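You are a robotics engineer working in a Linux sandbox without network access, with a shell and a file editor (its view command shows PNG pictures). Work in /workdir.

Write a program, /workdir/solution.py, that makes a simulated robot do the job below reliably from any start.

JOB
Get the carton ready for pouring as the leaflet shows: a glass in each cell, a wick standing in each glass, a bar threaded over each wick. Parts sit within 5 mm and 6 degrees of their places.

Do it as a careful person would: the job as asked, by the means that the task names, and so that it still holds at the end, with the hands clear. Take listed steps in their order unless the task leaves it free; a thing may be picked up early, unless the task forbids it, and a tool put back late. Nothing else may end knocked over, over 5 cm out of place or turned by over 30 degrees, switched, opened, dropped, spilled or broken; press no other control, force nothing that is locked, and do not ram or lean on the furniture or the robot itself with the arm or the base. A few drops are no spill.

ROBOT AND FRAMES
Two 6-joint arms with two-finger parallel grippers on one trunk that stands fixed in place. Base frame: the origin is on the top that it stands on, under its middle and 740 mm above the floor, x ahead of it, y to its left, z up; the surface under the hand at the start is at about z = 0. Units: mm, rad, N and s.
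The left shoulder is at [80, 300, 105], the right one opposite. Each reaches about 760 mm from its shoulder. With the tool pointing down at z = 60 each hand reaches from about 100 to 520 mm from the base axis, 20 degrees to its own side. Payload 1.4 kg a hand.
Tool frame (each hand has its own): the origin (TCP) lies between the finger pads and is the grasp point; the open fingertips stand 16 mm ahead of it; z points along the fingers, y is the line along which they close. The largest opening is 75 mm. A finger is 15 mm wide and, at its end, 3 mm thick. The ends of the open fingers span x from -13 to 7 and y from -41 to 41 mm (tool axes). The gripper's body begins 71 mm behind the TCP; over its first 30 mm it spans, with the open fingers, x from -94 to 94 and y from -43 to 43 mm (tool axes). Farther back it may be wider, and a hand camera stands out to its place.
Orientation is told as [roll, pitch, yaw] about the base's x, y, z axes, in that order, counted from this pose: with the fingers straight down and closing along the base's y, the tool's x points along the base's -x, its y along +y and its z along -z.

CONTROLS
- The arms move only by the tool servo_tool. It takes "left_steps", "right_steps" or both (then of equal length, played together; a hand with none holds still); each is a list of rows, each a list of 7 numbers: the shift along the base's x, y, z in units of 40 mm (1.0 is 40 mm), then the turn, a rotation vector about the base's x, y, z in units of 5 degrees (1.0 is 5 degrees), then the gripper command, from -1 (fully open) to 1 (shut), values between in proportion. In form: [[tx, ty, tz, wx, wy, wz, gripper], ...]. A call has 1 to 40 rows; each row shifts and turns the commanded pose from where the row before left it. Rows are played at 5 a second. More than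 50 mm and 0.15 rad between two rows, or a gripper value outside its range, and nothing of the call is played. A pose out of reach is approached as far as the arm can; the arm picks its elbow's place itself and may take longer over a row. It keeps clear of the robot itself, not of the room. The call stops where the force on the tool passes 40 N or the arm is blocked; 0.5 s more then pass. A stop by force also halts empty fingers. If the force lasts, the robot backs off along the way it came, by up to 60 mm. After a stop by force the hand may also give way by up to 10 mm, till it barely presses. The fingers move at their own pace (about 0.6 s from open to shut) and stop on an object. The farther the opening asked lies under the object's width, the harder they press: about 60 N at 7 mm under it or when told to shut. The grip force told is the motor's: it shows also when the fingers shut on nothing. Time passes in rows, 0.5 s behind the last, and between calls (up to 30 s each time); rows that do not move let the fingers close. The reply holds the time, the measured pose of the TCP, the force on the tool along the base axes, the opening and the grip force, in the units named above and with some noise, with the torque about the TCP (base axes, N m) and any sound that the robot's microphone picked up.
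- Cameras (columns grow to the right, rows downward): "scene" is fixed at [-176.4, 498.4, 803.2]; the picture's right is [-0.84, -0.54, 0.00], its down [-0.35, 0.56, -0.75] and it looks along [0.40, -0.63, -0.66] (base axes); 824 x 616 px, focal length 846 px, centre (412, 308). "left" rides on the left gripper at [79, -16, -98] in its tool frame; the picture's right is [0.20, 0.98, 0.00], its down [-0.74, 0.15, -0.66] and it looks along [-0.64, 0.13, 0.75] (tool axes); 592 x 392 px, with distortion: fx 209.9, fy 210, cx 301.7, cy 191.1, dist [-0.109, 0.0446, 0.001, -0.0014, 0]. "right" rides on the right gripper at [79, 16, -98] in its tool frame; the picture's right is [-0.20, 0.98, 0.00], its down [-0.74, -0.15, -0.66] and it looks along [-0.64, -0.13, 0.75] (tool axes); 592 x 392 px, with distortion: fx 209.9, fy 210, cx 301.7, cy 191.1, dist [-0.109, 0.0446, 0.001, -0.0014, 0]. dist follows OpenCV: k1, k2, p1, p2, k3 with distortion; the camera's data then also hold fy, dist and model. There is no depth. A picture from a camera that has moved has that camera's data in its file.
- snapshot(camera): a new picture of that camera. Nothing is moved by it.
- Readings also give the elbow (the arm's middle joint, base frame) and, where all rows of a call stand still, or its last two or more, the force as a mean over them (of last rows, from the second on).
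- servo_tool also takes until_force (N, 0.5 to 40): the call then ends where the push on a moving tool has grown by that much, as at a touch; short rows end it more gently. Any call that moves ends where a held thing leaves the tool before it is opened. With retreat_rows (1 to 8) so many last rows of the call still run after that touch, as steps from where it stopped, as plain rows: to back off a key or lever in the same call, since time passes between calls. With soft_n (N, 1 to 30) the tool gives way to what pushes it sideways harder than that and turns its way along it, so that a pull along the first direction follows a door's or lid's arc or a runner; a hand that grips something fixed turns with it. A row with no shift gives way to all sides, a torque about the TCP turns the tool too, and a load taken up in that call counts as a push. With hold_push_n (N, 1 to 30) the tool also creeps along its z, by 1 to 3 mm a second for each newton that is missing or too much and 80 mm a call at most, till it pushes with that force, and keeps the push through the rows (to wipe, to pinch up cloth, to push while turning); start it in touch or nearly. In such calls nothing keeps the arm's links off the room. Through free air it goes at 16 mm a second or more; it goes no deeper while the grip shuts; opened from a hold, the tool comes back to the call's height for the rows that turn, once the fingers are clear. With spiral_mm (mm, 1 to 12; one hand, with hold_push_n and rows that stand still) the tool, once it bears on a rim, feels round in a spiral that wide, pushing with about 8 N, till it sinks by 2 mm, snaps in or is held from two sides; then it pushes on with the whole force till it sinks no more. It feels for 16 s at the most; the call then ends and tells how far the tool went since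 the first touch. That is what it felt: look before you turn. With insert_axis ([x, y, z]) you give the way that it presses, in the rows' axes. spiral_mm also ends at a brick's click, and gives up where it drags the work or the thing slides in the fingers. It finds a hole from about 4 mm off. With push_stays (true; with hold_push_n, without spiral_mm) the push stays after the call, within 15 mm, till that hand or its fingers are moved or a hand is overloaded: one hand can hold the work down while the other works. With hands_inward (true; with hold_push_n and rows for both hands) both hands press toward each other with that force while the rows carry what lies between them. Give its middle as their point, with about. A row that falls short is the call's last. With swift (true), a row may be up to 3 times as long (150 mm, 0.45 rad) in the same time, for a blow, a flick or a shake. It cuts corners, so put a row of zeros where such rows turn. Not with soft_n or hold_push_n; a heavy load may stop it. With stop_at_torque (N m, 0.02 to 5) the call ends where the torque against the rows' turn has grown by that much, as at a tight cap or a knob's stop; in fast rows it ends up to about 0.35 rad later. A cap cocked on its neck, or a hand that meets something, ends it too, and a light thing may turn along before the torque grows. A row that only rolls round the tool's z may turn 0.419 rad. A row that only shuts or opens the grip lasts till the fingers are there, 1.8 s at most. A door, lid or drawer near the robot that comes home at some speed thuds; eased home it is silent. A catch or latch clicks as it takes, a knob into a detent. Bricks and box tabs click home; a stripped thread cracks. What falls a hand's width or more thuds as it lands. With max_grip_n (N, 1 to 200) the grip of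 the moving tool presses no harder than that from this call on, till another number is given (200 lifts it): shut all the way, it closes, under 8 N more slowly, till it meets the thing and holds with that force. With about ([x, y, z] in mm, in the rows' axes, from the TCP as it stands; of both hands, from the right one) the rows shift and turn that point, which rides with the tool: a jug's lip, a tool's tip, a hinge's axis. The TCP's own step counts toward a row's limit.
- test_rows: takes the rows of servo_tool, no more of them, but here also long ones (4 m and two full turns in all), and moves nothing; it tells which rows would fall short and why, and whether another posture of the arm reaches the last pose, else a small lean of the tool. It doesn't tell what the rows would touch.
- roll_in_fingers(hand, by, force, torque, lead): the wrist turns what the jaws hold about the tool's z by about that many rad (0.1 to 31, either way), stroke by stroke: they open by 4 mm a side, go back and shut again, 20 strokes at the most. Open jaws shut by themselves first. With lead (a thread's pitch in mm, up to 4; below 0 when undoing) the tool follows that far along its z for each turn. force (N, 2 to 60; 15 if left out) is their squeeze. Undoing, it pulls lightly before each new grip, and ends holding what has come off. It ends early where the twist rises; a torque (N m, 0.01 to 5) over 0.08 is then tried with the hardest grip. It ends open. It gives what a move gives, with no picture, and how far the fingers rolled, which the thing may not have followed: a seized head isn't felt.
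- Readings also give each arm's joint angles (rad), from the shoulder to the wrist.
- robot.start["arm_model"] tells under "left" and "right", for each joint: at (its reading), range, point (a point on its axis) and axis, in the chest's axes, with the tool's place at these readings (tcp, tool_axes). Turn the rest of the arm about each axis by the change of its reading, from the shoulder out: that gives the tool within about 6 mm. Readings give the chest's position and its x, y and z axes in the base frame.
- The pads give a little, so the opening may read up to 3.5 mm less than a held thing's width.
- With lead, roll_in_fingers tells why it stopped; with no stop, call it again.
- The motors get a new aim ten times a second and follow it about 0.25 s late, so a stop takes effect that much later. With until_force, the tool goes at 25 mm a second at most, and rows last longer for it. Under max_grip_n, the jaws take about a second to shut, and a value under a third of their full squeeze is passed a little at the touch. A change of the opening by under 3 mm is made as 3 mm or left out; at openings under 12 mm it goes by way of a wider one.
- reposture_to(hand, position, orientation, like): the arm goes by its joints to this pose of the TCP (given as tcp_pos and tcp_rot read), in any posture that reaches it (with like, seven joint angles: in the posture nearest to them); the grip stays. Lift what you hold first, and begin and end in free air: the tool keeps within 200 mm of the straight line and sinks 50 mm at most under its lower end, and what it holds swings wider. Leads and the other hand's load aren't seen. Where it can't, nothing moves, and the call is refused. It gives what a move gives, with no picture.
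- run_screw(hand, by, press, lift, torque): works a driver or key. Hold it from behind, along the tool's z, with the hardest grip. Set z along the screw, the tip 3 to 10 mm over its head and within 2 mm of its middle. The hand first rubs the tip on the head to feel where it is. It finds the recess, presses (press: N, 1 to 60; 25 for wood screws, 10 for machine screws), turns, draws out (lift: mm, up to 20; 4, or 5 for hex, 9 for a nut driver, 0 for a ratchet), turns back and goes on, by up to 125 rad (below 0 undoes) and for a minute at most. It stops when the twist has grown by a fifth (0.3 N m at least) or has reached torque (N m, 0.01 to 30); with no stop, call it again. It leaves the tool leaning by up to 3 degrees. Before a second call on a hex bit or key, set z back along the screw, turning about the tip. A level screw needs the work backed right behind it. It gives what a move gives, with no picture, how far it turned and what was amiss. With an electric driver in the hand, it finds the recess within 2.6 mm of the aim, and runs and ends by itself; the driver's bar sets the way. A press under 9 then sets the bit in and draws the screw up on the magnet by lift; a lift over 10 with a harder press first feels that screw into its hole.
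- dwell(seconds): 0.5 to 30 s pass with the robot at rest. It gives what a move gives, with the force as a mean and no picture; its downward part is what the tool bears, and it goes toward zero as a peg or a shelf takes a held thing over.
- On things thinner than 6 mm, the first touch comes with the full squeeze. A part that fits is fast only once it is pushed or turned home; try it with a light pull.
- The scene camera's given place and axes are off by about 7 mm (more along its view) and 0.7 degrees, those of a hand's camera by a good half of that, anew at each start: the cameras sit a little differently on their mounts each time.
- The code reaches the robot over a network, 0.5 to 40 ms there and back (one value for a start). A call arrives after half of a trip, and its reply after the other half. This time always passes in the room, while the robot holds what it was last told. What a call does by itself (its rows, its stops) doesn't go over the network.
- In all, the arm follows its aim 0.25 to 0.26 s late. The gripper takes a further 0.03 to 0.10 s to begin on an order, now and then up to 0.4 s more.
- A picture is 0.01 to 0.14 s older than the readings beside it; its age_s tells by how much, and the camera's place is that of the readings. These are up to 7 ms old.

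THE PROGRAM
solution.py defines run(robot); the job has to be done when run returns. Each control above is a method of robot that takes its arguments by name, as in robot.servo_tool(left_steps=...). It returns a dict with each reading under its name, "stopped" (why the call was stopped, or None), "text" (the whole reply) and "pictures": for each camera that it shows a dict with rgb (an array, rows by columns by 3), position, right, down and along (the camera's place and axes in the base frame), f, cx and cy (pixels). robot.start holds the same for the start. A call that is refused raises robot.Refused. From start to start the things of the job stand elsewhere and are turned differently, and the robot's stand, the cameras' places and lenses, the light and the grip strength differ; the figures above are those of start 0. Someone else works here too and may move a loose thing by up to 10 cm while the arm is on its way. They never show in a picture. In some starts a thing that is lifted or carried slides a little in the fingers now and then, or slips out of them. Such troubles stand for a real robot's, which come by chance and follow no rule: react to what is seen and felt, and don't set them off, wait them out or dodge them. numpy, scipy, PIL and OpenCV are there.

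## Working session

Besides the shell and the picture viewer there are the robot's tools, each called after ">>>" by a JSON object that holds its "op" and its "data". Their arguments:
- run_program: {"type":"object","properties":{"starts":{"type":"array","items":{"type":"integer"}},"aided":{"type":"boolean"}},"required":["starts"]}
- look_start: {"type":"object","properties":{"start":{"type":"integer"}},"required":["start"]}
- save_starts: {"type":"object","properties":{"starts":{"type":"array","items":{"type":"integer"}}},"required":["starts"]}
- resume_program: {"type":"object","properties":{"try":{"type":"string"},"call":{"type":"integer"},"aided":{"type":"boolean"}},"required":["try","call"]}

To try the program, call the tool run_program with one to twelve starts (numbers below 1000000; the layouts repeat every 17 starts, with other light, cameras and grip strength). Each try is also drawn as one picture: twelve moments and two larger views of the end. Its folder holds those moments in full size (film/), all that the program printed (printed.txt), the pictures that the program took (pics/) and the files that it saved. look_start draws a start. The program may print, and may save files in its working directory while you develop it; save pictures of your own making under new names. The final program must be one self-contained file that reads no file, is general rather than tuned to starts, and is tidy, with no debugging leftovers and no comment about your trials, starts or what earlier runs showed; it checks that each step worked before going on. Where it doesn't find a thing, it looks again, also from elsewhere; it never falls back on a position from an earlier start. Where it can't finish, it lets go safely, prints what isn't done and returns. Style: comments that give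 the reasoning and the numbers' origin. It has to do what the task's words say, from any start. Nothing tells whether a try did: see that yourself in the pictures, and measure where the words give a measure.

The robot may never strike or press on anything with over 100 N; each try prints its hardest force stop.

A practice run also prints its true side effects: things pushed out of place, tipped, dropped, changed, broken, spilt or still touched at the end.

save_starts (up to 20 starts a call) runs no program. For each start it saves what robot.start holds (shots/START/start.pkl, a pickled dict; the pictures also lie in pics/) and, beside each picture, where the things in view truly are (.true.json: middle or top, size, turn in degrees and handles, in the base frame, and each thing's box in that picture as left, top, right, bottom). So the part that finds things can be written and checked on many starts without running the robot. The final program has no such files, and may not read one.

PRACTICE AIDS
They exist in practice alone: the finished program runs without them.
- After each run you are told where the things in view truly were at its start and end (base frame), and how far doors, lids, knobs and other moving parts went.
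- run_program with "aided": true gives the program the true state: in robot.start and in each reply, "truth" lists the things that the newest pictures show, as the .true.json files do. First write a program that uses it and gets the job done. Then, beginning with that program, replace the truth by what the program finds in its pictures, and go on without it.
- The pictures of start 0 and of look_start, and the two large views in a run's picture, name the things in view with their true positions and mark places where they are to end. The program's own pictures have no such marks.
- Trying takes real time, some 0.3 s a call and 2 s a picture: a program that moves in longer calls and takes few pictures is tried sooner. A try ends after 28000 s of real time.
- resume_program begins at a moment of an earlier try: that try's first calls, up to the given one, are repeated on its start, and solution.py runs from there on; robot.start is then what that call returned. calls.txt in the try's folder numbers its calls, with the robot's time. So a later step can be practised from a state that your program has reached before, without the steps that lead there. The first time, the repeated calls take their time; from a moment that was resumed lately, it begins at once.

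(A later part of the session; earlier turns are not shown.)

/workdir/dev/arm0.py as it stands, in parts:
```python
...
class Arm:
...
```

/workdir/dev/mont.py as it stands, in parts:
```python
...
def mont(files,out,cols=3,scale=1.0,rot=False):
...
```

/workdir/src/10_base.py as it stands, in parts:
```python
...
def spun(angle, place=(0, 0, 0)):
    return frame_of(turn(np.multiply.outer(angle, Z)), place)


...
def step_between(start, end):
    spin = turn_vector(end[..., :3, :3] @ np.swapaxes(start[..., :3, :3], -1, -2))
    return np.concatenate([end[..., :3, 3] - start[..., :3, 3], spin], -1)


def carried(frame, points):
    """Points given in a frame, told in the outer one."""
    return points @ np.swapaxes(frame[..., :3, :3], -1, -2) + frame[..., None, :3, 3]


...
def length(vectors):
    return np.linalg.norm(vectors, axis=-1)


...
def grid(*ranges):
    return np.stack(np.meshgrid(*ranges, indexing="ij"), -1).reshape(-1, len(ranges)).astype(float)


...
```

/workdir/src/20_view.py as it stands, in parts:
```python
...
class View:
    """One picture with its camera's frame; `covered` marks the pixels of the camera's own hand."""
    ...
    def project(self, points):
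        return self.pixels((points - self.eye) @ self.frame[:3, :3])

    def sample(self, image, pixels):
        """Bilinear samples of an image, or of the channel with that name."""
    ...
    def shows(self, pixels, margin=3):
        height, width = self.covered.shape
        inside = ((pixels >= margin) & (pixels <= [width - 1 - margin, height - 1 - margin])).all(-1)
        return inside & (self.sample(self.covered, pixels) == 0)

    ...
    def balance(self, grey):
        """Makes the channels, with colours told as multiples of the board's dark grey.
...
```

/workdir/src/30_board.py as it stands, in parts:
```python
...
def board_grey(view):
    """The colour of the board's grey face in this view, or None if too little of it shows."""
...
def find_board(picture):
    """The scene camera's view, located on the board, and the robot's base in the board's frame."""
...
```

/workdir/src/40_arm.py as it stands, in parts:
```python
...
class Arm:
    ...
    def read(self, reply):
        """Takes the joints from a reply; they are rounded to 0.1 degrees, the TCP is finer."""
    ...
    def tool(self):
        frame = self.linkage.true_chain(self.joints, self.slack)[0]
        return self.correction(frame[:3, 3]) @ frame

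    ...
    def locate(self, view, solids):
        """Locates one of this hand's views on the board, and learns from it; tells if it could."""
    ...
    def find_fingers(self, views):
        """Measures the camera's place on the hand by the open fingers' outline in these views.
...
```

```bash
cd /workdir && cat src/40_arm.py
```

```text
# ------------------------------------------------------------------------------------------------
# The arms
# ------------------------------------------------------------------------------------------------

JOINTS = [0, 1, 3, 4, 5, 6]                 # the third of the seven readings is no joint
WIDEST = 75.0
TOOL_DOWN = np.diag([-1.0, 1.0, -1.0])

# A finger is a triangular plate, triangulated from its own camera at several openings.  By the
# tool's z: the x of its back edge, and its thickness at its front edge, which is at x = 7.2.
FINGER_Z = [-60, -49, -37, -22.5, -14, -4.5, 4, 10, 15.7]
FINGER_BACK = [-85, -70, -56, -40, -32, -23.3, -15.3, -10, -5]
FINGER_THICKNESS = [25, 20.4, 15.5, 9.6, 6.6, 4.7, 3.3, 2.5, 2]
FINGER_FRONT = 7.2


def finger_points(gap, side, spacing=7.0, top=-60):
    points = []
    for z in np.arange(FINGER_Z[-1], top - 1, -spacing):
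        back, thickness = np.interp(z, FINGER_Z, FINGER_BACK), np.interp(z, FINGER_Z, FINGER_THICKNESS)
        across = np.linspace(back, FINGER_FRONT, 2 + int((FINGER_FRONT - back) / (2 * spacing)))
        points.append(grid(across, side * (gap / 2 + np.array([0, thickness])), [z]))
    return np.concatenate(points)


def finger_edges(gap):
    """The fingers' outline as their camera sees it: front outer edge, back inner edge and tip."""
    parts = []
    for side in (-1, 1):
        z = np.arange(-46, 11, 2.0)
        outer = np.stack([FINGER_FRONT + 0 * z, side * (gap / 2 + np.interp(z, FINGER_Z, FINGER_THICKNESS)), z], 1)
        z = np.arange(-15, 11, 1.2)
        inner = np.stack([np.interp(z, FINGER_Z, FINGER_BACK), side * (gap / 2 + np.interp(z, [-17, 4], [1.4, 0.4])), z], 1)
        tip = grid([5.2], side * (gap / 2 + np.linspace(0.9, 1.3, 6)), [15.2])
        parts += [Edges(outer, np.gradient(outer, axis=0), side * Y, "light"),
                  Edges(inner, np.gradient(inner, axis=0), -side * Y, "light"), Edges(tip, Y, X + Z, "light")]
    return Edges.join(parts)


# The error model of an arm: (name, expected values, standard deviations), as found by fitting it
# to some hundred located pictures.
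#   base     step of the whole arm, on top of the scene camera's idea of it
#   zero     offsets of the joints' readings
#   mount    step of the camera on the hand, in tool axes
#   sag      give of the joints per N m of weight
#   lean     play of the joints that the weight takes up
#   play     play of the joints that a change of direction takes up
ERRORS = [("base", [0, 0, -1, 0, -0.014, 0], [22, 18, 4, 0.006, 0.007, 0.025]),
          ("zero", [0] * 6, [0.01, 0.008, 0.02, 0.05, 0.025, 0.03]),
          ("mount", [0] * 6, [3.5, 3.5, 3.5, 0.006, 0.006, 0.006]),
          ("sag", [0, 0.0008, 0.001, 0.009, 0.01, 0], [1e-5, 0.0004, 0.002, 0.004, 0.004, 1e-5]),
          ("lean", [0, 0, 0, 0.004, 0.001, 0], [1e-5, 0.001, 1e-5, 0.005, 0.002, 1e-5]),
          ("play", [0.0027, 0.001, 0.001, 0.0013, 0.0023, 0.005], [0.001, 0.0007, 0.001, 0.001, 0.0015, 0.005])]
EXPECTED_ERRORS = np.concatenate([row[1] for row in ERRORS])
ERROR_DEVIATIONS = np.concatenate([row[2] for row in ERRORS])
# What that model leaves unexplained in each joint.
JOINT_SCATTER = np.array([1.0, 0.7, 0.7, 1.0, 1.5, 2.5]) * 1e-3
# Rough masses (kg) of the links from the upper arm on; the fitted sag sets their scale.
LINK_MASSES = np.array([0.7, 1.0, 0.5, 0.4, 0.7])
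# How far the command must lead each joint before it slides, and how far off it then comes to rest.
FRICTION = np.array([5.5, 16, 13, 11.5, 9, 9]) * 1e-3
LANDING_SCATTER = 2.5e-3


class Linkage:
    """Where an arm's tool truly is at given joint readings, learnt from located pictures."""

    def __init__(self, start, side, base):
        model = start["arm_model"][side]
        chest = frame_of(place=start["chest position"])
        self.zero_at = np.array(model["at"])[JOINTS]
        self.limits = np.array(model["range"])[JOINTS].T
        self.points = carried(chest, np.array(model["point"])[JOINTS])
        self.axes = unit(np.array(model["axis"])[JOINTS])
        self.tool = chest @ axes_frame(model["tool_axes"], model["tcp"])
        picture = start["pictures"][side]
        camera = axes_frame([picture[name] for name in ("right", "down", "along")], picture["position"])
        self.given_mount = inverse(self.tool) @ camera
        self.given_base = base
        self.errors = EXPECTED_ERRORS.copy()
        self.doubt = np.diag(ERROR_DEVIATIONS ** 2)
        self.fixes = []
        self.mount_fix = None

    @property
    def base(self):
        """The robot's base in the board's frame, as this arm has it."""
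        foot = frame_of(place=self.points[0])
        return self.given_base @ stepped(foot, self.errors[:6]) @ inverse(foot)

    @property
    def mount(self):
        return stepped(self.given_mount, self.errors[12:18])

    @property
    def play(self):
        return np.maximum(self.errors[30:], 1e-3)

    def chain(self, joints, base=np.eye(4)):
        """The tool's frame, and a point and the axis of each joint, for a faultless arm."""
        angles = joints - self.zero_at
        rotations = turn(angles[..., None] * self.axes)
        links = frame_of(rotations, self.points - np.einsum("...jab,jb->...ja", rotations, self.points))
        frame, points, axes = np.broadcast_to(base, angles.shape[:-1] + (4, 4)), [], []
        for j in range(6):
            points.append(frame[..., :3, :3] @ self.points[j] + frame[..., :3, 3])
            axes.append(frame[..., :3, :3] @ self.axes[j])
            frame = frame @ links[..., j, :, :]
        return frame @ self.tool, np.stack(points, -2), np.stack(axes, -2)

    def joint_terms(self, joints, slack):
        """What sag, lean and play are multiplied with; slack is -1 to 1, by the way last turned."""
        tool, points, axes = self.chain(joints)
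        hand = carried(tool, np.array([[-40.0, 0, -85]]))
        centres = np.concatenate([(points[..., 1:5, :] + points[..., 2:, :]) / 2, hand], -2)
        # Joint j bears the links from its own on.
        weights = np.triu(np.ones((6, 5)), -1) * LINK_MASSES * 9.81e-3
        lever = weights @ centres - weights.sum(1)[:, None] * points
        torque = (np.cross(lever, -Z) * axes).sum(-1)
        return torque, np.tanh(torque / 0.03), -slack + 0 * torque

    def true_chain(self, joints, slack=0):
        zero, sag, lean, play = self.errors[6:12], *self.errors[18:].reshape(3, 6)
        torque, side, lag = self.joint_terms(joints, slack)
        return self.chain(joints + zero + sag * torque + lean * side + play * lag, self.base)

    @staticmethod
    def effects(points, axes, place):
        """The step at `place` per rad of each joint, as columns."""
        return np.swapaxes(np.concatenate([np.cross(axes, place[..., None, :] - points), axes], -1), -1, -2)

    def camera(self, joints, slack):
        """The camera's frame, its step per unit of each error, and the covariance of the rest."""
        tool, points, axes = self.true_chain(joints, slack)
        frame = tool @ self.mount
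        effects = self.effects(points, axes, frame[..., :3, 3])
        whole = np.zeros(effects.shape)
        whole[..., :3, :3] = whole[..., 3:, 3:] = self.given_base[:3, :3]
        lever = frame[..., None, :3, 3] - points[..., :1, :]
        whole[..., :3, 3:] = np.swapaxes(np.cross(self.given_base[:3, :3].T, lever), -1, -2)
        mount = np.zeros(effects.shape)
        mount[..., :3, :3] = mount[..., 3:, 3:] = tool[..., :3, :3]
        terms = [effects * term[..., None, :] for term in self.joint_terms(joints, slack)]
        rest = (effects * JOINT_SCATTER ** 2) @ np.swapaxes(effects, -1, -2) + spread_of(0.25, 0.0007)
        return frame, np.concatenate([whole, effects, mount] + terms, -1), rest

    def learn(self):
        """Fits the error model to all fixes; one that disagrees with the rest loses its weight."""
        if not self.fixes:
            return
        joints, slack, seen, information = map(np.array, zip(*self.fixes))
        for _ in range(3):
            frames, effects, rest = self.camera(joints, slack)
            weights = information - information @ np.linalg.solve(information + np.linalg.inv(rest), information)
            misses = step_between(frames, seen)
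            squares = np.einsum("ni,nij,nj->n", misses, weights, misses)
            weights /= 1 + squares[:, None, None] / (3 * max(np.median(squares), 6))
            normal = np.diag(ERROR_DEVIATIONS ** -2) + np.einsum("nia,nib->ab", effects, weights @ effects)
            pull = ((EXPECTED_ERRORS - self.errors) / ERROR_DEVIATIONS ** 2
                    + np.einsum("nia,nij,nj->a", effects, weights, misses))
            if self.mount_fix:
                mount, weight = self.mount_fix
                normal[12:18, 12:18] += weight
                pull[12:18] += weight @ step_between(self.mount, mount)
            self.doubt = np.linalg.inv(normal)
            self.errors = self.errors + self.doubt @ pull

    def solve(self, frames, seed=None):
        """Joint readings that bring the tool to these frames, and how far (rad) they stay from the
        joints' ends; that is negative where a frame is out of reach."""
        if seed is None:
            # Elbow up, hand down, and the arm turned toward the frame.
            way = (inverse(self.base) @ frames)[..., :3, 3] - self.points[0]
            seed = np.zeros(frames.shape[:-2] + (6,)) + [0, 0.3, 1.6, 0.9, np.pi / 2, 0]
            seed[..., 0] = np.arctan2(way[..., 1], way[..., 0]) * np.sign(self.axes[0, 2])
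        joints = seed + np.zeros(frames.shape[:-2] + (6,))
        scale = np.array([1, 1, 1, 200, 200, 200])     # a rad weighs as much as 200 mm
        for _ in range(20):
            tool, points, axes = self.true_chain(joints)
            miss = step_between(tool, frames) * scale
            if np.abs(miss).max() < 0.02:
                break
            effects = self.effects(points, axes, tool[..., :3, 3]) * scale[:, None]
            back = np.swapaxes(effects, -1, -2)
            step = np.linalg.solve(back @ effects + 100 * np.eye(6), back @ miss[..., None])[..., 0]
            step /= np.maximum(np.abs(step).max(-1, keepdims=True) / 0.5, 1)
            joints = np.clip(joints + step, *self.limits)
        # An elbow under 0.5 rad is all but stretched: the reach then hangs on the model's errors.
        low = np.maximum(self.limits[0], [-9, -9, 0.5, -9, -9, -9])
        room = np.minimum(joints - low, self.limits[1] - joints).min(-1)
        return joints, np.where(length(miss) < 0.5, room, -1.0)


class Arm:
    """One arm with its gripper and camera: its state, and moves that allow for its friction."""

    def __init__(self, robot, side, base):
        self.robot, self.side = robot, side
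        self.linkage = Linkage(robot.start, side, base)
        self.joints, self.slack = self.linkage.zero_at.copy(), np.zeros(6)
        self.read(robot.start)
        self.home = self.joints.copy()
        self.aim = self.linkage.chain(self.joints)[0]       # the pose last commanded
        self.lead = np.array([-FRICTION, FRICTION])         # for turning down, and up
        self.grip = -1.0
        self.held = None                                    # the part in the fingers,
        self.hold = None                                    # and its frame in the tool's
        self.grey = (70, 70, 70)
        self.last_fix = None

    def read(self, reply):
        """Takes the joints from a reply; they are rounded to 0.1 degrees, the TCP is finer."""
        joints = np.array(reply[self.side + "_joint angles"])[JOINTS]
        told = frame_of(Rotation.from_euler("xyz", reply[self.side + "_tcp_rot"]).as_matrix() @ TOOL_DOWN,
                        reply[self.side + "_tcp_pos"])
        tool, points, axes = self.linkage.chain(joints)
        weight = 6e-4 / np.array([0.1] * 3 + [8e-4] * 3)
        effects = self.linkage.effects(points, axes, tool[:3, 3]) * weight[:, None]
        joints += np.linalg.solve(effects.T @ effects + np.eye(6), effects.T @ (step_between(tool, told) * weight))
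        self.slack = np.clip(self.slack + (joints - self.joints) / self.linkage.play, -1, 1)
        self.joints, self.gap = joints, reply[self.side + "_finger_gap"]

    def correction(self, place):
        """What the last picture showed beyond the error model; it holds near where it was taken."""
        if self.last_fix is None:
            return np.eye(4)
        modelled, seen = self.last_fix
        trust = np.exp(-(length(place - modelled[:3, 3]) / 120) ** 2)
        return stepped(modelled, trust * step_between(modelled, seen)) @ inverse(modelled)

    @property
    def tool(self):
        frame = self.linkage.true_chain(self.joints, self.slack)[0]
        return self.correction(frame[:3, 3]) @ frame

    def solve(self, frames):
        """Like Linkage.solve, for frames near the present one."""
        place = frames.reshape(-1, 4, 4)[-1, :3, 3]
        return self.linkage.solve(inverse(self.correction(place)) @ frames, self.joints)

    def play_rows(self, commands, **options):
        """Plays these joint commands, one a row; rows too long for the controller are split."""
        rows = []
        for frame in self.linkage.chain(np.array(commands))[0]:
            step = step_between(self.aim, frame)
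            parts = int(max(length(step[:3]) / 48, length(step[3:]) / 0.145)) + 1
            row = np.concatenate([step[:3] / 40, np.degrees(step[3:]) / 5]) / parts
            rows += [row.tolist() + [self.grip]] * parts
            self.aim = frame
        for first in range(0, len(rows), 40):
            reply = self.robot.servo_tool(**{self.side + "_steps": rows[first:first + 40]}, **options)
            self.read(reply)
            if reply["stopped"]:
                self.aim = self.linkage.chain(self.joints)[0]
                raise Trouble(f"the {self.side} arm stopped: {reply['stopped']}")

    def follow(self, path, pace):
        """Goes through these joint readings at about `pace` mm a row.

        A joint sticks until its command leads it by its friction.  So each joint that has to turn
        gets that lead at once, and loses it again at the end, so that it does not creep on.
        """
        knots = np.vstack([self.joints, path])
        tools = self.linkage.chain(knots)[0]
        spans = np.maximum(length(np.diff(tools[:, :3, 3], axis=0)), 250 * np.abs(np.diff(knots, axis=0)).max(1))
        marks = np.concatenate([[0], np.cumsum(spans + 1e-6)])
        # Half speed in the first and last row eases the start and the stop.
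        speeds = np.ones(int(marks[-1] / pace) + 2)
        speeds[[0, -1]] = 0.5
        times = np.concatenate([[0], np.cumsum(speeds)]) / speeds.sum() * marks[-1]
        wanted = np.stack([np.interp(times, marks, column) for column in knots.T], 1)
        ways = np.sign(np.diff(wanted, axis=0)) * (np.ptp(wanted, axis=0) > 1e-3)
        ways = np.vstack([ways[:1], ways, ways[-1:], 0 * ways[-1:]])
        wanted = np.vstack([wanted, wanted[-1], wanted[-1]])
        self.play_rows(wanted + self.lead.mean(0) + ways * np.diff(self.lead, axis=0) / 2)
        # The friction changes with the posture; what each joint fell short tells how.
        for j in np.flatnonzero(ways[-2]):
            self.lead[int(ways[-2, j] > 0), j] += 0.3 * np.clip(wanted[-1, j] - self.joints[j], -0.012, 0.012)

    def glide(self, goal, pace=6):
        """Moves the tool to a frame near by, along a straight line."""
        start = self.tool
        step = step_between(start, goal)
        shares = np.linspace(0, 1, 2 + int(length(step[:3]) / 10))[1:]
        path, room = self.solve(stepped(start, np.outer(shares, step)))
        if room.min() < 0:
            raise Trouble(f"the {self.side} arm cannot reach there")
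        self.follow(path, pace)

    def settle(self, goal, limits, point=np.zeros(3), tries=8):
        """Brings a point of the tool to where it is in the goal frame; tells if that worked.

        The limits are the misses allowed: level, in height, and in angle.  Every joint that
        moves comes to rest a little off, so each try turns only those that help more than that.
        """
        scale = 1 / np.repeat(limits, [2, 1, 3])
        for attempt in range(tries + 1):
            tool, (_, points, axes) = self.tool, self.linkage.true_chain(self.joints, self.slack)
            at = tool @ frame_of(place=point)
            miss = step_between(at, goal @ frame_of(place=point)) * scale
            close = max(length(miss[:2]), abs(miss[2]), length(miss[3:])) < 1
            if close or attempt == tries:
                return close
            effects = self.linkage.effects(points, axes, at[:3, 3]) * scale[:, None]
            choices = []
            for moving in list(itertools.product((False, True), repeat=6))[1:]:
                chosen, step = effects[:, list(moving)], np.zeros(6)
                step[list(moving)] = np.linalg.lstsq(chosen, miss, rcond=None)[0]
                cost = length(miss - effects @ step) ** 2 + (chosen ** 2).sum() * (0.5 * LANDING_SCATTER) ** 2
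                choices.append((cost, step))
            step = min(choices, key=lambda choice: choice[0])[1]
            # A joint that reverses has to cross its play before the link follows.
            step += (np.sign(step) - self.slack) * self.linkage.play * (step != 0)
            self.follow([self.joints + step], 4)

    def open_to(self, gap):
        self.grip = 1 - 2 * min(gap, WIDEST) / WIDEST
        self.play_rows([self.joints + self.lead.mean(0)])

    def shut(self, force):
        self.grip = 1.0
        self.play_rows([self.joints + self.lead.mean(0)] * 3, max_grip_n=force)

    def body(self, joints, gap):
        """Balls (centres and radii) that enclose the hand, wrist and forearm at these readings."""
        tool, points, _ = self.linkage.true_chain(joints)
        camera = self.linkage.mount[:3, 3]
        fingers = np.concatenate([finger_points(gap, side) for side in (-1, 1)])
        # The slide under the fingers is 100 x 125 mm when open; the camera is a 20 mm cube on a rod.
        slide = grid(np.linspace(-82, -4, 5), np.linspace(-1, 1, 6) * max(38, gap / 2 + 14), [-70, -90])
        rod = np.linspace(camera + [6, 0, -7], [-15, 0, -135], 6)
        motor = grid([-44], [0], [-120, -150, -180])
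        forearm = points[..., 3:4, :] + np.linspace(0, 1, 6)[:, None] * (points[..., 2:3, :] - points[..., 3:4, :])
        centres = [carried(tool, np.concatenate([fingers, slide, rod, motor])), points[..., 4:5, :], forearm]
        radii = np.repeat([0, 13, 18, 9, 36, 38, 42], [len(fingers), len(slide), 1, 5, 3, 1, 6])
        return np.concatenate(centres, -2), radii

    def snapshot(self):
        """A new view from this hand, at the frame that the error model expects."""
        picture = self.robot.snapshot(camera=self.side)["pictures"][self.side]
        view = View(picture, self.linkage.camera(self.joints, self.slack)[0])
        view.joints, view.slack, view.gap = self.joints.copy(), self.slack.copy(), self.gap
        return view

    def locate(self, view, solids):
        """Locates one of this hand's views on the board, and learns from it; tells if it could."""
        linkage = self.linkage
        view.frame, effects, rest = linkage.camera(view.joints, view.slack)
        tool = view.frame @ inverse(linkage.mount)
        view.covered[:] = 0
        # Until the fingers have been seen, the camera's 4 mm doubt shifts them by up to 14 px.
        margin = 2 if linkage.mount_fix else 14
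        for side in (-1, 1):
            for top, bottom in ((-15, 16), (-60, -12)):
                points = finger_points(view.gap, side, 3.0, top)
                view.cover(carried(tool, points[points[:, 2] < bottom]), margin)
        view.cover(carried(tool, grid([-94, 4], [-66, 66], [-57, -100])), margin)
        grey = board_grey(view)
        self.grey = self.grey if grey is None else grey
        view.balance(self.grey)
        fit = view.fit = locate_camera(view, effects @ linkage.doubt @ effects.T + 2 * rest, solids)
        if fit.good:
            linkage.fixes.append((view.joints, view.slack, fit.unbiased, fit.information))
            linkage.learn()
        view.tool = view.frame @ inverse(linkage.mount)
        self.last_fix = (linkage.true_chain(view.joints, view.slack)[0], view.tool) if fit.good else None
        return fit.good

    def find_fingers(self, views):
        """Measures the camera's place on the hand by the open fingers' outline in these views.

        The fingers are dark and stand still in the picture, so the brightest that each pixel ever
        was shows them against a light ground.
        """
        linkage, view = self.linkage, views[-1]
        kept = view.frame, view.covered, view.channels
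        grey = np.max([each.channels["grey"] for each in views], 0)
        view.channels, view.covered = {"light": np.minimum(grey, 1.8) ** 2.2 / 2.2}, 0 * view.covered
        edges = finger_edges(view.gap)
        dark = cv2.GaussianBlur(np.clip(1.4 - grey, -0.3, 0.3), (0, 0), 1.5)
        spread = np.diag(ERROR_DEVIATIONS[12:18] ** 2)

        def score(steps):
            mounts = inverse(stepped(linkage.given_mount, steps))
            inside, outside = (view.sample(dark, view.pixels(carried(mounts, edges.points + k * unit(edges.high))))
                               for k in (-1.5, 1.5))
            return (inside - outside).sum(1)

        def observe(frame, reach):
            view.frame = frame
            return [view.measure(edges, reach)]

        start = stepped(linkage.given_mount, climb(score, spread))
        fit = Fit(observe, linkage.given_mount, spread, (4, 3, 2, 2), start, camera=True)
        view.frame, view.covered, view.channels = kept
        self.finger_fit = fit
        if fit.share > 0.7:
            linkage.mount_fix = (fit.unbiased, fit.information)
        return fit.share > 0.7
```

View /workdir/start0/pics/000_scene.png

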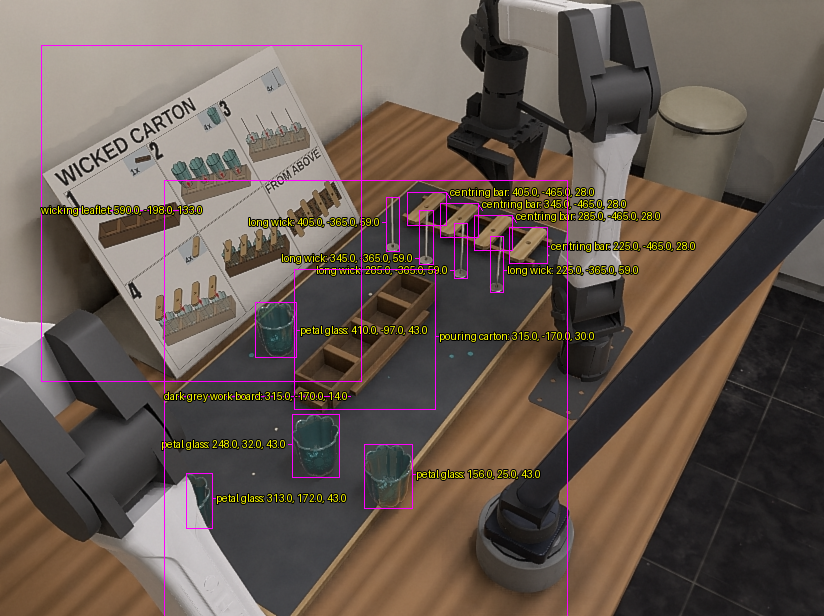

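```bash
cd /workdir && cat solution.py | head -120; cat dev/cam.py dev/mont.py dev/t8.py; cat shots/3/pics/*scene*.true.json | head -c 2500; ls shots/3 shots/3/pics runs/003_start0
```

```text
import numpy as np
from scipy.spatial.transform import Rotation as Rot
R0=np.diag([-1.,1,-1])
def rpy2R(r): return Rot.from_euler('xyz',r).as_matrix()@R0
def T_(R,p):
    T=np.eye(4); T[:3,:3]=R; T[:3,3]=p; return T
def ortho(R):
    u,s,v=np.linalg.svd(R); return u@v
def expR(w):
    w=np.asarray(w,float); a=np.linalg.norm(w)
    K=np.array([[0,-w[2],w[1]],[w[2],0,-w[0]],[-w[1],w[0],0]])
    if a<1e-9: return np.eye(3)+K
    return np.eye(3)+np.sin(a)/a*K+(1-np.cos(a))/a/a*K@K
def logR(R): return Rot.from_matrix(R).as_rotvec()
IDX=[0,1,3,4,5,6]
class Kin:
    def __init__(s,start,h):
        m=start['arm_model'][h]; c=np.array([0,0,105.])
        s.at=np.array(m['at'])[IDX]; s.pt=np.array(m['point'])[IDX]+c
        s.ax=np.array(m['axis'])[IDX]; s.ax/=np.linalg.norm(s.ax,axis=1)[:,None]
        s.rng=np.array(m['range'])[IDX]
        s.T0=T_(ortho(np.array(m['tool_axes']).T),np.array(m['tcp'])+c)
    def chain(s,q):
        T=np.eye(4); P=[];A=[]
        for i in range(6):
            P.append(T[:3,:3]@s.pt[i]+T[:3,3]); A.append(T[:3,:3]@s.ax[i])
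            R=expR(s.ax[i]*(q[i]-s.at[i])); T=T@T_(R,s.pt[i]-R@s.pt[i])
        return T@s.T0,np.array(P),np.array(A)
    def fk(s,q): return s.chain(q)[0]
    def ik(s,T,q):
        q=np.array(q,float)
        for it in range(50):
            F,P,A=s.chain(q)
            e=np.r_[T[:3,3]-F[:3,3],200*logR(T[:3,:3]@F[:3,:3].T)]
            if np.abs(e).max()<1e-4: break
            J=np.vstack([np.cross(A,F[:3,3]-P).T,200*A.T])
            d=np.linalg.solve(J.T@J+1*np.eye(6),J.T@e)
            q+=d*min(1,0.3/np.abs(d).max())
        return q
def tcpT(r,h): return T_(rpy2R(r[h+'_tcp_rot']),r[h+'_tcp_pos'])
def camT(p): return T_(ortho(np.array([p['right'],p['down'],p['along']]).T),p['position'])
import pickle,time
LOG=[]
def toolR(h,p,tilt,yaw,side=0):
    b=np.array([60,300 if h=='left' else -300]); a=np.arctan2(p[1]-b[1],p[0]-b[0])
    return expR([0,0,a])@expR([np.radians(side),0,0])@expR([0,-np.radians(tilt),0])@expR([0,0,np.radians(yaw)])@R0
class Arm:
    def __init__(s,robot,h):
        s.r=robot; s.h=h; s.K=Kin(robot.start,h); s.C=tcpT(robot.start,h); s.q=s.K.at.copy(); s.g=-1
    def call(s,name,**k):
        r=getattr(s.r,name)(**k); LOG.append((name,k,r)); return r
    def play(s,Ts):
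        rows=[]
        for T in Ts:
            rows.append(list((T[:3,3]-s.C[:3,3])/40)+list(np.degrees(logR(T[:3,:3]@s.C[:3,:3].T))/5)+[s.g]); s.C=T.copy()
        r=s.call('servo_tool',**{s.h+'_steps':rows})
        if r['stopped']: print('STOP',r['stopped'])
        return r
    def goq(s,q):
        n=int(np.ceil(max(np.abs(q-s.q).max()/0.085,1)))
        while True:
            Ts=[s.K.fk(s.q+(q-s.q)*(i+1)/n) for i in range(n)]
            A=[s.C]+Ts
            if all(np.linalg.norm(a[:3,3]-b[:3,3])<35 and np.linalg.norm(logR(a[:3,:3]@b[:3,:3].T))<0.12 for a,b in zip(A,Ts)): break
            n+=1
        for i in range(0,n,40): r=s.play(Ts[i:i+40])
        s.q=q.copy(); return r
    def sol(s,T):
        p=T[:3,3]
        q0=np.array([0,0.3,1.6,1.0,1.57,0])
        q=s.K.ik(T,q0)
        ok=np.abs(s.K.fk(q)-T).max()<0.05 and (q>s.K.rng[:,0]+0.05).all() and (q<s.K.rng[:,1]-0.05).all()
        return q if ok else None
    def snap(s): return s.call('snapshot',camera=s.h)
def run(robot):
    LOG.append(('start',{},robot.start))
    rng=np.random.default_rng(1)
    try:
        for h in ('left','right'):
            a=Arm(robot,h)
            p=a.C[:3,3].copy(); p[2]=170
            a.goq(a.sol(T_(toolR(h,p,20,0),p)))
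            p=np.array([330,300 if h=='left' else -300,260.])
            a.goq(a.sol(T_(toolR(h,p,75,0),p)))
            for gap in (75,60,45,24,0,75):
                a.g=1-2*gap/75; a.play([a.C]); a.play([a.C]); a.snap()
        p=np.array([330,-170,150.]); q0=a.sol(T_(toolR(h,p,15,-25),p)); a.goq(q0)
        def jq(qs,tag):
            r=a.play([a.K.fk(q) for q in qs]); a.q=qs[-1].copy(); LOG.append(('tag',dict(tag=tag,q=a.q),{}))
        for i in range(4): jq([q0],'hold')
        for sg in (1,-1):
            for i in range(24): jq([a.q+sg*.003],'step3')
        for i in range(3): jq([a.q],'hold')
        for n,d in ((10,.06),(10,-.06),(20,.06),(20,-.06),(4,.06),(4,-.06)):
            jq([a.q+d*(i+1)/n for i in range(n)],'ramp%d'%n); jq([a.q],'hold'); jq([a.q]*3,'hold')
        db=np.array([5,19,16,12,10,10])*1e-3
        for k in range(8):
            c=q0+rng.normal(size=6)*.01
            jq([c+db*1.8*(1-i/24)*[1,1,-1,-1][i%4] for i in range(24)]+[c],'dith4')
        for k in range(8):
            c=q0+rng.normal(size=6)*.01
            jq([c+db*2.5*(1-i/16)*[1,-1][i%2] for i in range(16)]+[c],'dith2')
    finally: pickle.dump(LOG,open('log.pkl','wb'))
import cv2,pickle
from kin import *
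def proj(p,T,P):
    X=(np.asarray(P,float)-T[:3,3])@T[:3,:3]
    z=np.maximum(X[...,2],1e-3); x=X[...,0]/z; y=X[...,1]/z
    if 'dist' in p:
        k1,k2,p1,p2,k3=p['dist']; r2=x*x+y*y; r=1+k1*r2+k2*r2*r2
        x,y=x*r+2*p1*x*y+p2*(r2+2*x*x), y*r+p1*(r2+2*y*y)+2*p2*x*y
    return np.stack([p['f']*x+p['cx'],p.get('fy',p['f'])*y+p['cy']],-1),X[...,2]
def shots(run):
    L=pickle.load(open(run+'/log.pkl','rb')); st=L[0][2]; out=[]; last=st
    for c in ('scene','left','right'): out.append((c,st['pictures'][c],st))
    for n,k,r in L[1:]:
        if 'left_tcp_pos' in r: last=r
        if n=='snapshot': out.append((k['camera'],r['pictures'][k['camera']],last))
    return st,out
def rect(p,T,z,x0,x1,y0,y1,s):
    ys,xs=np.meshgrid(np.arange(y1,y0,-1/s),np.arange(x1,x0,-1/s))
    uv,d=proj(p,T,np.stack([xs,ys,np.full_like(xs,z)],-1)); uv=np.clip(uv,-10,2000).astype(np.float32)
    return cv2.remap(p['rgb'][...,::-1].copy(),uv[...,0],uv[...,1],cv2.INTER_CUBIC)
import sys,cv2,numpy as np
def mont(files,out,cols=3,scale=1.0,rot=False):
    ims=[]
    for f in files:
        im=cv2.imread(f) if isinstance(f,str) else f.copy()
        if rot: im=im[::-1,::-1].copy()
        if scale!=1: im=cv2.resize(im,None,fx=scale,fy=scale,interpolation=cv2.INTER_CUBIC if scale>1 else cv2.INTER_AREA)
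        if isinstance(f,str): cv2.putText(im,f.split('/')[-1][:-4],(4,14),0,0.5,(0,255,255),1)
        ims.append(im)
    h=max(i.shape[0] for i in ims); w=max(i.shape[1] for i in ims)
    rows=(len(ims)+cols-1)//cols
    M=np.zeros((rows*h,cols*w,3),np.uint8)
    for k,i in enumerate(ims): M[k//cols*h:k//cols*h+i.shape[0],k%cols*w:k%cols*w+i.shape[1]]=i
    cv2.imwrite(out,M)
if __name__=='__main__':
    mont(sys.argv[4:],sys.argv[1],int(sys.argv[2]),float(sys.argv[3]))
import sys,pickle,time,json; sys.path.insert(0,'dev')
exec(''.join(open('src/'+f).read() for f in ('10_base.py','20_view.py','30_board.py','40_arm.py')))
np.set_printoptions(precision=1,suppress=True,linewidth=200)
for s in range(17):
    st=pickle.load(open(f'shots/{s}/start.pkl','rb')); t=time.time()
    v,base=find_board(st['pictures']['scene']); b=inverse(base)
    c=[t['centre'] for t in json.load(open(f'shots/{s}/pics/000_scene.true.json'))['things'] if t['name']=='pouring carton'][0]
    f=locate_camera(v,spread_of(1,.001),[])
    print(s,b[:2,3]-c[:2],'%.1f'%np.degrees(heading_of(b)),f.count,'%.2f'%f.share,'%.1fs'%(time.time()-t))
{"time_s": 0.0, "things": [{"name": "petal glass", "centre": [258.0, 211.0, 21.0], "size": [52.0, 49.0, 60.0], "yaw": 172.0, "tilt": 84, "foot_top_z": [-17.0, 59.0], "box": [252, 484, 297, 540]}, {"name": "long wick", "centre": [275.0, -415.0, 59.0], "size": [20.0, 20.0, 92.0], "yaw": -90.0, "tilt": 0, "foot_top_z": [13.0, 105.0], "box": [586, 199, 606, 248]}, {"name": "centring bar", "centre": [275.0, -515.0, 28.0], "size": [90.0, 24.0, 6.0], "yaw": -90.0, "tilt": 0, "foot_top_z": [25.0, 31.0], "box": [612, 188, 656, 223]}, {"name": "petal glass", "centre": [266.0, -89.0, 43.0], "size": [52.0, 49.0, 60.0], "yaw": 87.0, "tilt": 0, "foot_top_z": [13.0, 73.0], "box": [427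, 323, 468, 376]}, {"name": "long wick", "centre": [335.0, -415.0, 59.0], "size": [20.0, 20.0, 92.0], "yaw": -90.0, "tilt": 0, "foot_top_z": [13.0, 105.0], "box": [556, 178, 573, 226]}, {"name": "centring bar", "centre": [335.0, -515.0, 28.0], "size": [90.0, 24.0, 6.0], "yaw": -90.0, "tilt": 0, "foot_top_z": [25.0, 31.0], "box": [582, 174, 615, 202]}, {"name": "petal glass", "centre": [496.0, 122.0, 43.0], "size": [52.0, 49.0, 60.0], "yaw": 104.0, "tilt": 0, "foot_top_z": [13.0, 73.0], "box": [188, 306, 231, 359]}, {"name": "long wick", "centre": [395.0, -415.0, 59.0], "size": [20.0, 20.0, 92.0], "yaw": -90.0, "tilt": 0, "foot_top_z": [13.0, 105.0], "box": [527, 158, 543, 206]}, {"name": "centring bar", "centre": [395.0, -515.0, 28.0], "size": [90.0, 24.0, 6.0], "yaw": -90.0, "tilt": 0, "foot_top_z": [25.0, 31.0], "box": [554, 151, 596, 183]}, {"name": "petal glass", "centre": [364.0, -10.0, 43.0], "size": [52.0, 49.0, 60.0], "yaw": -58.0, "tilt": 0, "foot_top_z": [13.0, 73.0], "box": [332, 312, 371, 364]}, {"name": "long wick", "centre": [455.0, -415.0, 59.0], "size": [20.0, 20.0, 92.0], "yaw": -90.0, "tilt": 0, "foot_top_z": [13.0, 105.0], "box": [500, 138, 513, 187]}, {"name": "centring bar", "centre": [455.0, -515.0, 28.0], "size": [90.0, 24.0, 6.0], "yaw": -90.0, "tilt": 0, "foot_top_z": [25.0, 31.0], "box": [526, 134, 569, 164]}, {"name": "pouring carton", "centre": [365.0, -220.0, 30.0], "size": [245.0, 59.0, 33.0], "yaw": -90.0, "tilt": 0, "foot_top_z": [13.0, 46.0], "box": [386, 209, 534, 331]}, {"name": "dark grey work board", "centre": [365.0, -220.0, 14.0], "size": [760.0, 320.0, 27.0], "yaw": -90.0, "tilt": 0, "foot_top_z": [0.0, 27.0], "box": [183, 116, 688, 519]}]}runs/003_start0:
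calls.txt
film
film.png
fit0.pkl
log.pkl
pics
poses.pkl
printed.txt
solution.py

shots/3:
pics
start.pkl

shots/3/pics:
000_left.json
000_left.png
000_left.true.json
000_right.json
000_right.png
000_right.true.json
000_scene.json
000_scene.png
000_scene.true.json
```

```bash
cd /workdir && cat > dev/load.py <<'EOF'
import sys,pickle,time,json,glob,os
sys.path.insert(0,'/workdir/dev')
for f in sorted(glob.glob('/workdir/src/*.py')):
    exec(compile(open(f).read(),f,'exec'))
np.set_printoptions(precision=1,suppress=True,linewidth=200)
from mont import mont
class Fake:
    def __init__(s,start): s.start=start; s.next=None
    def snapshot(s,camera): return s.next
EOF
cat > dev/t9.py <<'EOF'
exec(open('/workdir/dev/load.py').read())
run=sys.argv[1]
L=pickle.load(open(run+'/log.pkl','rb')); st=L[0][2]
sv,base=find_board(st['pictures']['scene'])
R=Fake(st); arms={s:Arm(R,s,base) for s in ('left','right')}
views={'left':[],'right':[]}
for n,k,r in L[1:]:
    if 'left_tcp_pos' in r:
        for a in arms.values(): a.read(r)
    if n=='snapshot' and k['camera']!='scene':
        a=arms[k['camera']]; R.next=r; v=a.snapshot(); t=time.time(); e=v.frame.copy()
        ok=a.locate(v,[]); views[a.side].append(v)
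        d=step_between(e,v.frame)
        print(a.side,len(views[a.side]),ok,v.fit.count,'%.2f'%v.fit.share,v.tool[:3,3],'miss',d[:3],d[3:]*1e3,'%.2fs'%(time.time()-t))
        if len(views[a.side])==7:
            ok=a.find_fingers(views[a.side]); f=a.finger_fit
            print('fingers',ok,f.count,f.share,step_between(a.linkage.given_mount,f.frame)*[1,1,1,1e3,1e3,1e3], a.linkage.errors[12:18]*[1,1,1,1e3,1e3,1e3])
for a in arms.values(): print(a.linkage.errors[12:18]*[1,1,1,1e3,1e3,1e3],a.linkage.errors[6:12]*1e3,a.linkage.errors[18:]*1e3)
EOF
export OMP_NUM_THREADS=1; python3 dev/t9.py runs/003_start0 | awk 'NR<=16 || (NR>40 && NR<62) || NR>88'
```

```text
right 1 True 185 0.74 [ -58.4 -315.5  173.5] miss [ 1.9 -6.1 -0.4] [-19.8 -45.3   7.2] 0.08s
right 2 True 285 0.89 [-18.2 149.1 168.4] miss [-1.9  2.7  0.3] [15.6  2.4 -4.6] 0.08s
right 3 True 421 0.81 [-46.   78.4 162.7] miss [ 3.1  0.2 -0.8] [-0.6 -2.3  1.5] 0.02s
right 4 True 411 0.85 [ -71.  -194.9  177.3] miss [ 0.9  2.6 -0.1] [  6.1  -1.2 -14.5] 0.02s
right 5 True 461 0.86 [ 68.1  32.9 174.5] miss [-1.2  0.1  0.6] [-0.6  4.4  1.3] 0.02s
right 6 True 191 0.76 [ -13.1 -257.2  178.5] miss [1.1 1.4 0.9] [ 9.4 -4.  -1.7] 0.01s
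right 7 True 272 0.79 [   5.3 -191.6  186.8] miss [ 1.1 -0.3 -0.1] [ 2.  -8.4 -0.5] 0.02s
fingers True 114 1.0 [ -2.9  -0.9  -0.7 -12.2   3.4   0.1] [-1.   0.9 -0.1 -5.7 -5.7  0.1]
right 8 True 379 0.79 [-87.1  82.6 179.5] miss [ 0.1  0.3 -0.3] [-0.3 -1.8 -1.1] 0.02s
right 9 True 507 0.87 [ -71.7 -272.2  190. ] miss [ 0.6 -0.6 -0.2] [3.6 3.5 5. ] 0.02s
right 10 True 388 0.86 [ -63.8 -305.6  170.9] miss [-0.1  0.5 -1.3] [ 7.1 -0.1 -6.3] 0.02s
right 11 True 508 0.87 [-75.3  -6.2 188.5] miss [-0.8  0.1  0.2] [ 0.3 -3.7 -0.2] 0.02s
right 12 True 410 0.82 [-103.3    0.1  162.7] miss [-0.7 -0.2 -0.7] [-4.1  3.4  0.1] 0.02s
right 13 True 306 0.88 [ 52.8   0.4 181.8] miss [-0.9  0.4 -0.6] [ 1.4 -1.1 -5.8] 0.02s
right 14 True 280 0.85 [  20.5 -250.8  164. ] miss [-0.  -0.9 -0.4] [-1.1  1.2  7.1] 0.02s
right 15 True 313 0.90 [ -2.   96.4 180.4] miss [-0.2 -1.5  0. ] [-2.3  0.8 -2.6] 0.02s
right 40 True 337 0.86 [ 67.9 -13.7 154.6] miss [-0.4 -0.9  0.2] [ 1.1 -1.8  5.6] 0.02s
right 41 True 358 0.90 [  2.8 -15.3 153.1] miss [-0.5 -0.6 -0.2] [-4.5  3.6 -1.6] 0.02s
right 42 True 398 0.91 [ 14.4  22.3 156.4] miss [ 0.6  0.3 -0.2] [ 1.6 -1.5  3.7] 0.02s
right 43 True 453 0.90 [  1.2 147.3 161.8] miss [-1.9  0.6 -0.7] [-2.8  8.5  2. ] 0.02s
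right 44 True 578 0.89 [-55.9 -41.7 175.7] miss [-0.3  0.5 -0.1] [-1.5 -0.9 -1.6] 0.02s
right 45 True 307 0.86 [   3.6 -187.9  168.3] miss [-0.9 -0.1 -0.2] [ 1.7  2.  -1.8] 0.02s
right 46 True 224 0.83 [-100.5 -283.   151.8] miss [ 1.   0.3 -0.4] [-0.  -7.7 -4.5] 0.02s
right 47 True 548 0.88 [ -8.3 -68.4 159.4] miss [-0.2 -0.8 -0.5] [-4.8 -2.1  3.6] 0.02s
right 48 True 506 0.86 [ -1.6 -62.8 102.4] miss [-0.9  1.4  0.6] [ 3.6  1.5 -8.6] 0.02s
right 49 True 536 0.86 [ -6.1 -63.2 153.4] miss [ 0.6  1.7 -1.5] [ 2.1  7.  -6.9] 0.02s
right 50 True 566 0.92 [ -9.1  -6.1 159.2] miss [-0.2 -0.3 -0.6] [ 0.5 -1.3  1.3] 0.02s
right 51 True 465 0.87 [-3.1 -0.8 99.4] miss [-0.4  0.9  0.1] [ 0.4  2.  -7.9] 0.02s
right 52 True 557 0.91 [ -7.   -1.7 153.2] miss [ 0.7  1.4 -1.6] [-0.7  4.2 -9. ] 0.02s
right 53 True 508 0.91 [ -7.9  55.9 159.6] miss [-0.7 -0.2  0.4] [ 2.2 -2.4  2.2] 0.02s
right 54 True 450 0.87 [-3.9 61.7 98.8] miss [-0.2  0.7  0.5] [ 1.6 -2.6 -7.3] 0.02s
right 55 True 508 0.91 [ -3.3  62.4 159.6] miss [ 0.3  0.9 -0.3] [ 0.6  2.8 -8.6] 0.02s
right 56 True 302 0.92 [ -6.3  64.8 156.2] miss [ 0.2 -0.  -0.2] [ 1.3  0.3 -4.9] 0.02s
right 57 True 254 0.88 [-6.2 62.4 97.6] miss [ 1.1 -0.5  0.2] [-1.8 -1.2  9. ] 0.02s
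right 58 True 298 0.92 [ -4.6  62.9 160.3] miss [ 1.8 -1.1  0.3] [-2.9 -2.1  5.3] 0.02s
right 59 True 363 0.93 [ -4.6   8.6 159.7] miss [ 0.8  0.7 -0.6] [-1.3  0.2 -0.7] 0.02s
right 60 True 366 0.94 [  0.4   6.3 104. ] miss [ 0.9 -0.2  0.8] [ 1.6 -4.3  7.5] 0.02s
left 23 True 136 0.87 [ 25.2 295.4 178.6] miss [-0.4  0.3  0.6] [-0.6 -3.6  0.6] 0.02s
left 24 True 437 0.82 [-109.9  148.1  149.1] miss [ 0.3  0.1 -0.5] [ 2.5 -1.2  0.1] 0.02s
left 25 True 392 0.93 [-72.6 253.9 175. ] miss [0.2 0.2 0.4] [-2.2 -0.1 -0.9] 0.02s
left 26 True 558 0.76 [-100.4  189.5  154.5] miss [-0.7 -0.2  0.2] [2.  3.6 5.8] 0.02s
[ 0.8  0.9 -3.1 -5.3 -1.9  4.5] [ -1.6   0.9  10.5  28.  -19.6  36. ] [ 0.   0.9 -0.3  7.4 12.5 -0.   0.   0.   0.   4.3  0.9 -0.   3.3  1.   0.3  2.8  3.1 12.2]
[-2.1 -0.2 -0.3 -6.9 -5.2  2.5] [  0.7  -0.1 -11.7 -45.6 -15.7  11.7] [ 0.   0.8  2.6  5.6 10.5  0.   0.  -0.  -0.   5.8  0.6  0.   3.4  2.   1.4  2.   3.2  8.8]
```

```bash
cd /workdir && cat > dev/mkviews.py <<'EOF'
exec(open('/workdir/dev/load.py').read())
def mkviews(run):
    L=pickle.load(open(run+'/log.pkl','rb')); st=L[0][2]
    sv,base=find_board(st['pictures']['scene'])
    R=Fake(st); arms={s:Arm(R,s,base) for s in ('left','right')}
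    views={'left':[],'right':[]}
    for n,k,r in L[1:]:
        if 'left_tcp_pos' in r:
            for a in arms.values(): a.read(r)
        if n=='snapshot' and k['camera']!='scene':
            a=arms[k['camera']]; R.next=r; v=a.snapshot(); v.side=a.side; v.truth=r.get('truth')
            a.locate(v,[]); views[a.side].append(v)
            if len(views[a.side])==7: a.find_fingers(views[a.side])
    out=[]
    for s in views:
        for v in views[s]:
            if arms[s].locate(v,[]): out.append(v)
    th={}
    for v in out:
        for t in v.truth or []: th[(t['name'],tuple(t['centre']))]=t
    return st,sv,arms,out,list(th.values())
def boardT(things):
    c=[t['centre'] for t in things if t['name']=='pouring carton'][0]
    return np.array([c[0],c[1],0])
EOF
cat > dev/g1.py <<'EOF'
exec(open('/workdir/dev/mkviews.py').read())
ims=[]
for run in ('003_start0','003_start2','003_start9','003_start11'):
    st,sv,arms,views,things=mkviews('runs/'+run); o=boardT(things)
    c=[]
    for t in things:
        if t['name']!='petal glass': continue
        p=np.array(t['centre'])-o
        print(run,p,t['yaw'],t['tilt'])
        for v in views:
            px=v.project(p)
            if v.shows(px[None],40)[0]: c.append((length(v.eye-p)-(60 if t['tilt'] else 0),id(v),v,px))
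    c.sort(key=lambda a:a[:2])
    for d,_,v,px in c[:4]:
        ims.append(cv2.getRectSubPix(v.rgb[...,::-1].copy(),(100,100),tuple(map(float,px)))[::-1,::-1])
mont(ims,'pics/a.png',4,2.6)
EOF
export OMP_NUM_THREADS=1; python3 dev/g1.py
```

```text
003_start0 [-67. 202.  43.] -2.0 0
003_start0 [-159.  195.   43.] 49.0 0
003_start0 [ -2. 342.  43.] 80.0 0
003_start0 [95. 73. 43.] -88.0 0
003_start2 [-58. 379.  43.] -54.0 0
003_start2 [-102.  191.   43.] -115.0 0
003_start2 [ 37. 347.  43.] -130.0 0
003_start2 [ 98. 141.  43.] 75.0 0
003_start9 [-34. 245.  43.] -126.0 0
003_start9 [-130.  -79.   43.] -85.0 0
003_start9 [ 38. 347.  43.] -98.0 0
003_start9 [ 82. 195.  43.] 172.0 0
003_start11 [-155.  265.   43.] -34.0 0
003_start11 [-126.  126.   43.] 32.0 0
003_start11 [220. 260.  21.] -93.0 84
003_start11 [  80. -108.   43.] -142.0 0
```

View /workdir/pics/a.png

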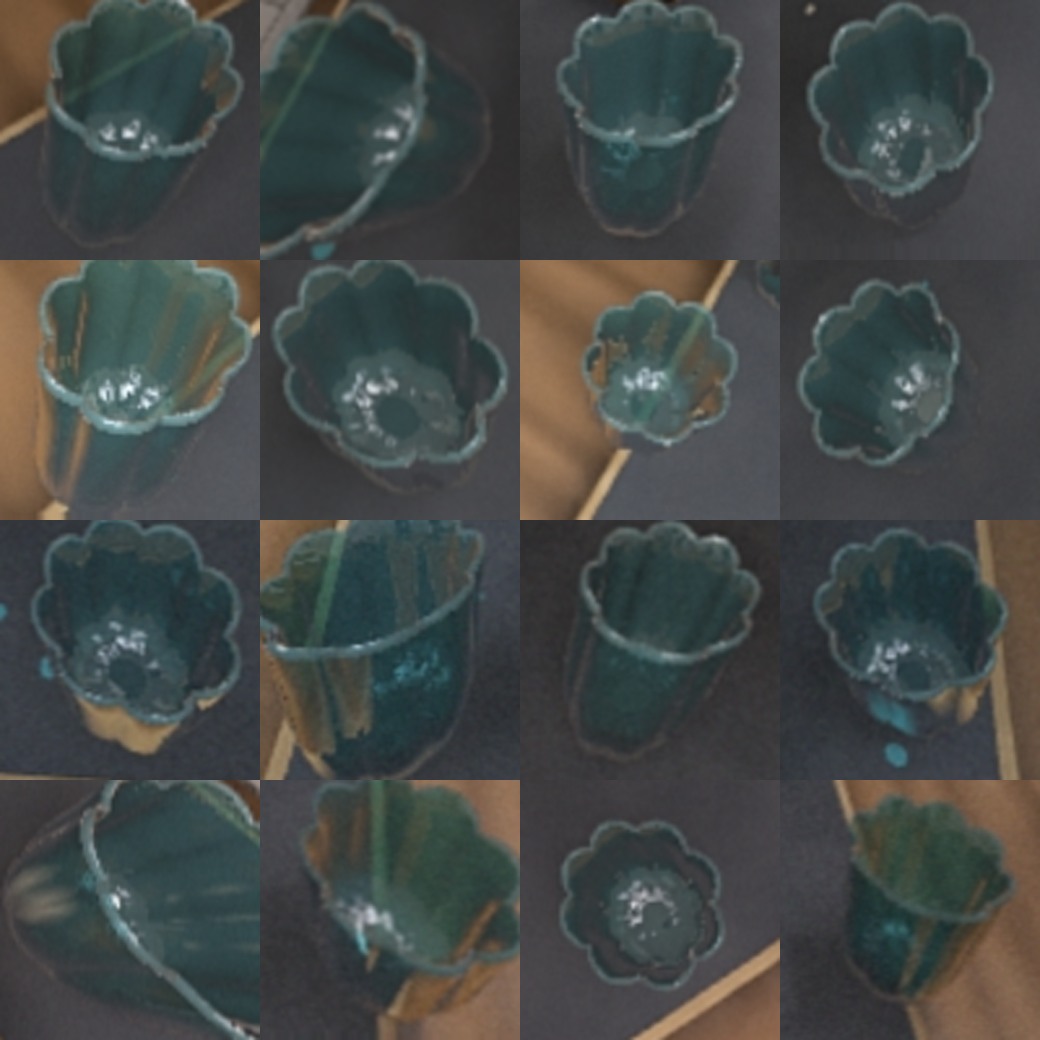

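```bash
cd /workdir && cat > dev/cache.py <<'EOF'
exec(open('/workdir/dev/mkviews.py').read())
for run in ('003_start0','003_start2','003_start9','003_start11'):
    st,sv,arms,views,things=mkviews('runs/'+run)
    D=[dict(pic=dict(rgb=v.rgb,f=v.focal[0],fy=v.focal[1],cx=v.centre[0],cy=v.centre[1],dist=v.distortion),frame=v.frame,covered=v.covered,side=v.side,tool=v.tool,grey=board_grey(v)) for v in views]
    pickle.dump((D,things,boardT(things)),open('runs/'+run+'/views.pkl','wb'))
EOF
cat >> dev/load.py <<'EOF'
def cached(run):
    D,things,o=pickle.load(open('/workdir/runs/'+run+'/views.pkl','rb')); V=[]
    for d in D:
        if d['grey'] is None: continue
        v=View(d['pic'],d['frame']); v.covered=d['covered']; v.side=d['side']; v.tool=d['tool']; v.grey=d['grey']; v.balance(v.grey); V.append(v)
    return V,things,o
RUNS=('003_start0','003_start2','003_start9','003_start11')
EOF
cat > dev/g2.py <<'EOF'
exec(open('/workdir/dev/load.py').read())
ims=[]
for run in RUNS[:2]:
    V,things,o=cached(run)
    for t in things:
        if t['name']!='petal glass' or t['tilt']: continue
        p=np.array(t['centre'])-o
        if p[0]<-100: continue
        for z in (70,71.5,73):
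            F=spun(np.radians(t['yaw']),[p[0],p[1],z]); P=carried(F,grid(np.arange(-32,32,.25),np.arange(-32,32,.25),[0])).reshape(256,256,3)
            acc=0;w=0
            for v in V:
                d=length(v.eye-F[:3,3]); px=v.project(P); m=v.shows(px)
                if d<260 and m.mean()>.5: acc=acc+v.sample(v.rgb,px).astype(float)/v.grey*m[...,None]/d**2; w=w+m[...,None]/d**2
            if np.ndim(w): ims.append(np.clip(acc/(w+1e-12)*110,0,255).astype(np.uint8)[...,::-1])
mont(ims[:12],'pics/a.png',3,1)
EOF
export OMP_NUM_THREADS=1; python3 dev/cache.py; python3 dev/g2.py
```

```text
(no output)
```

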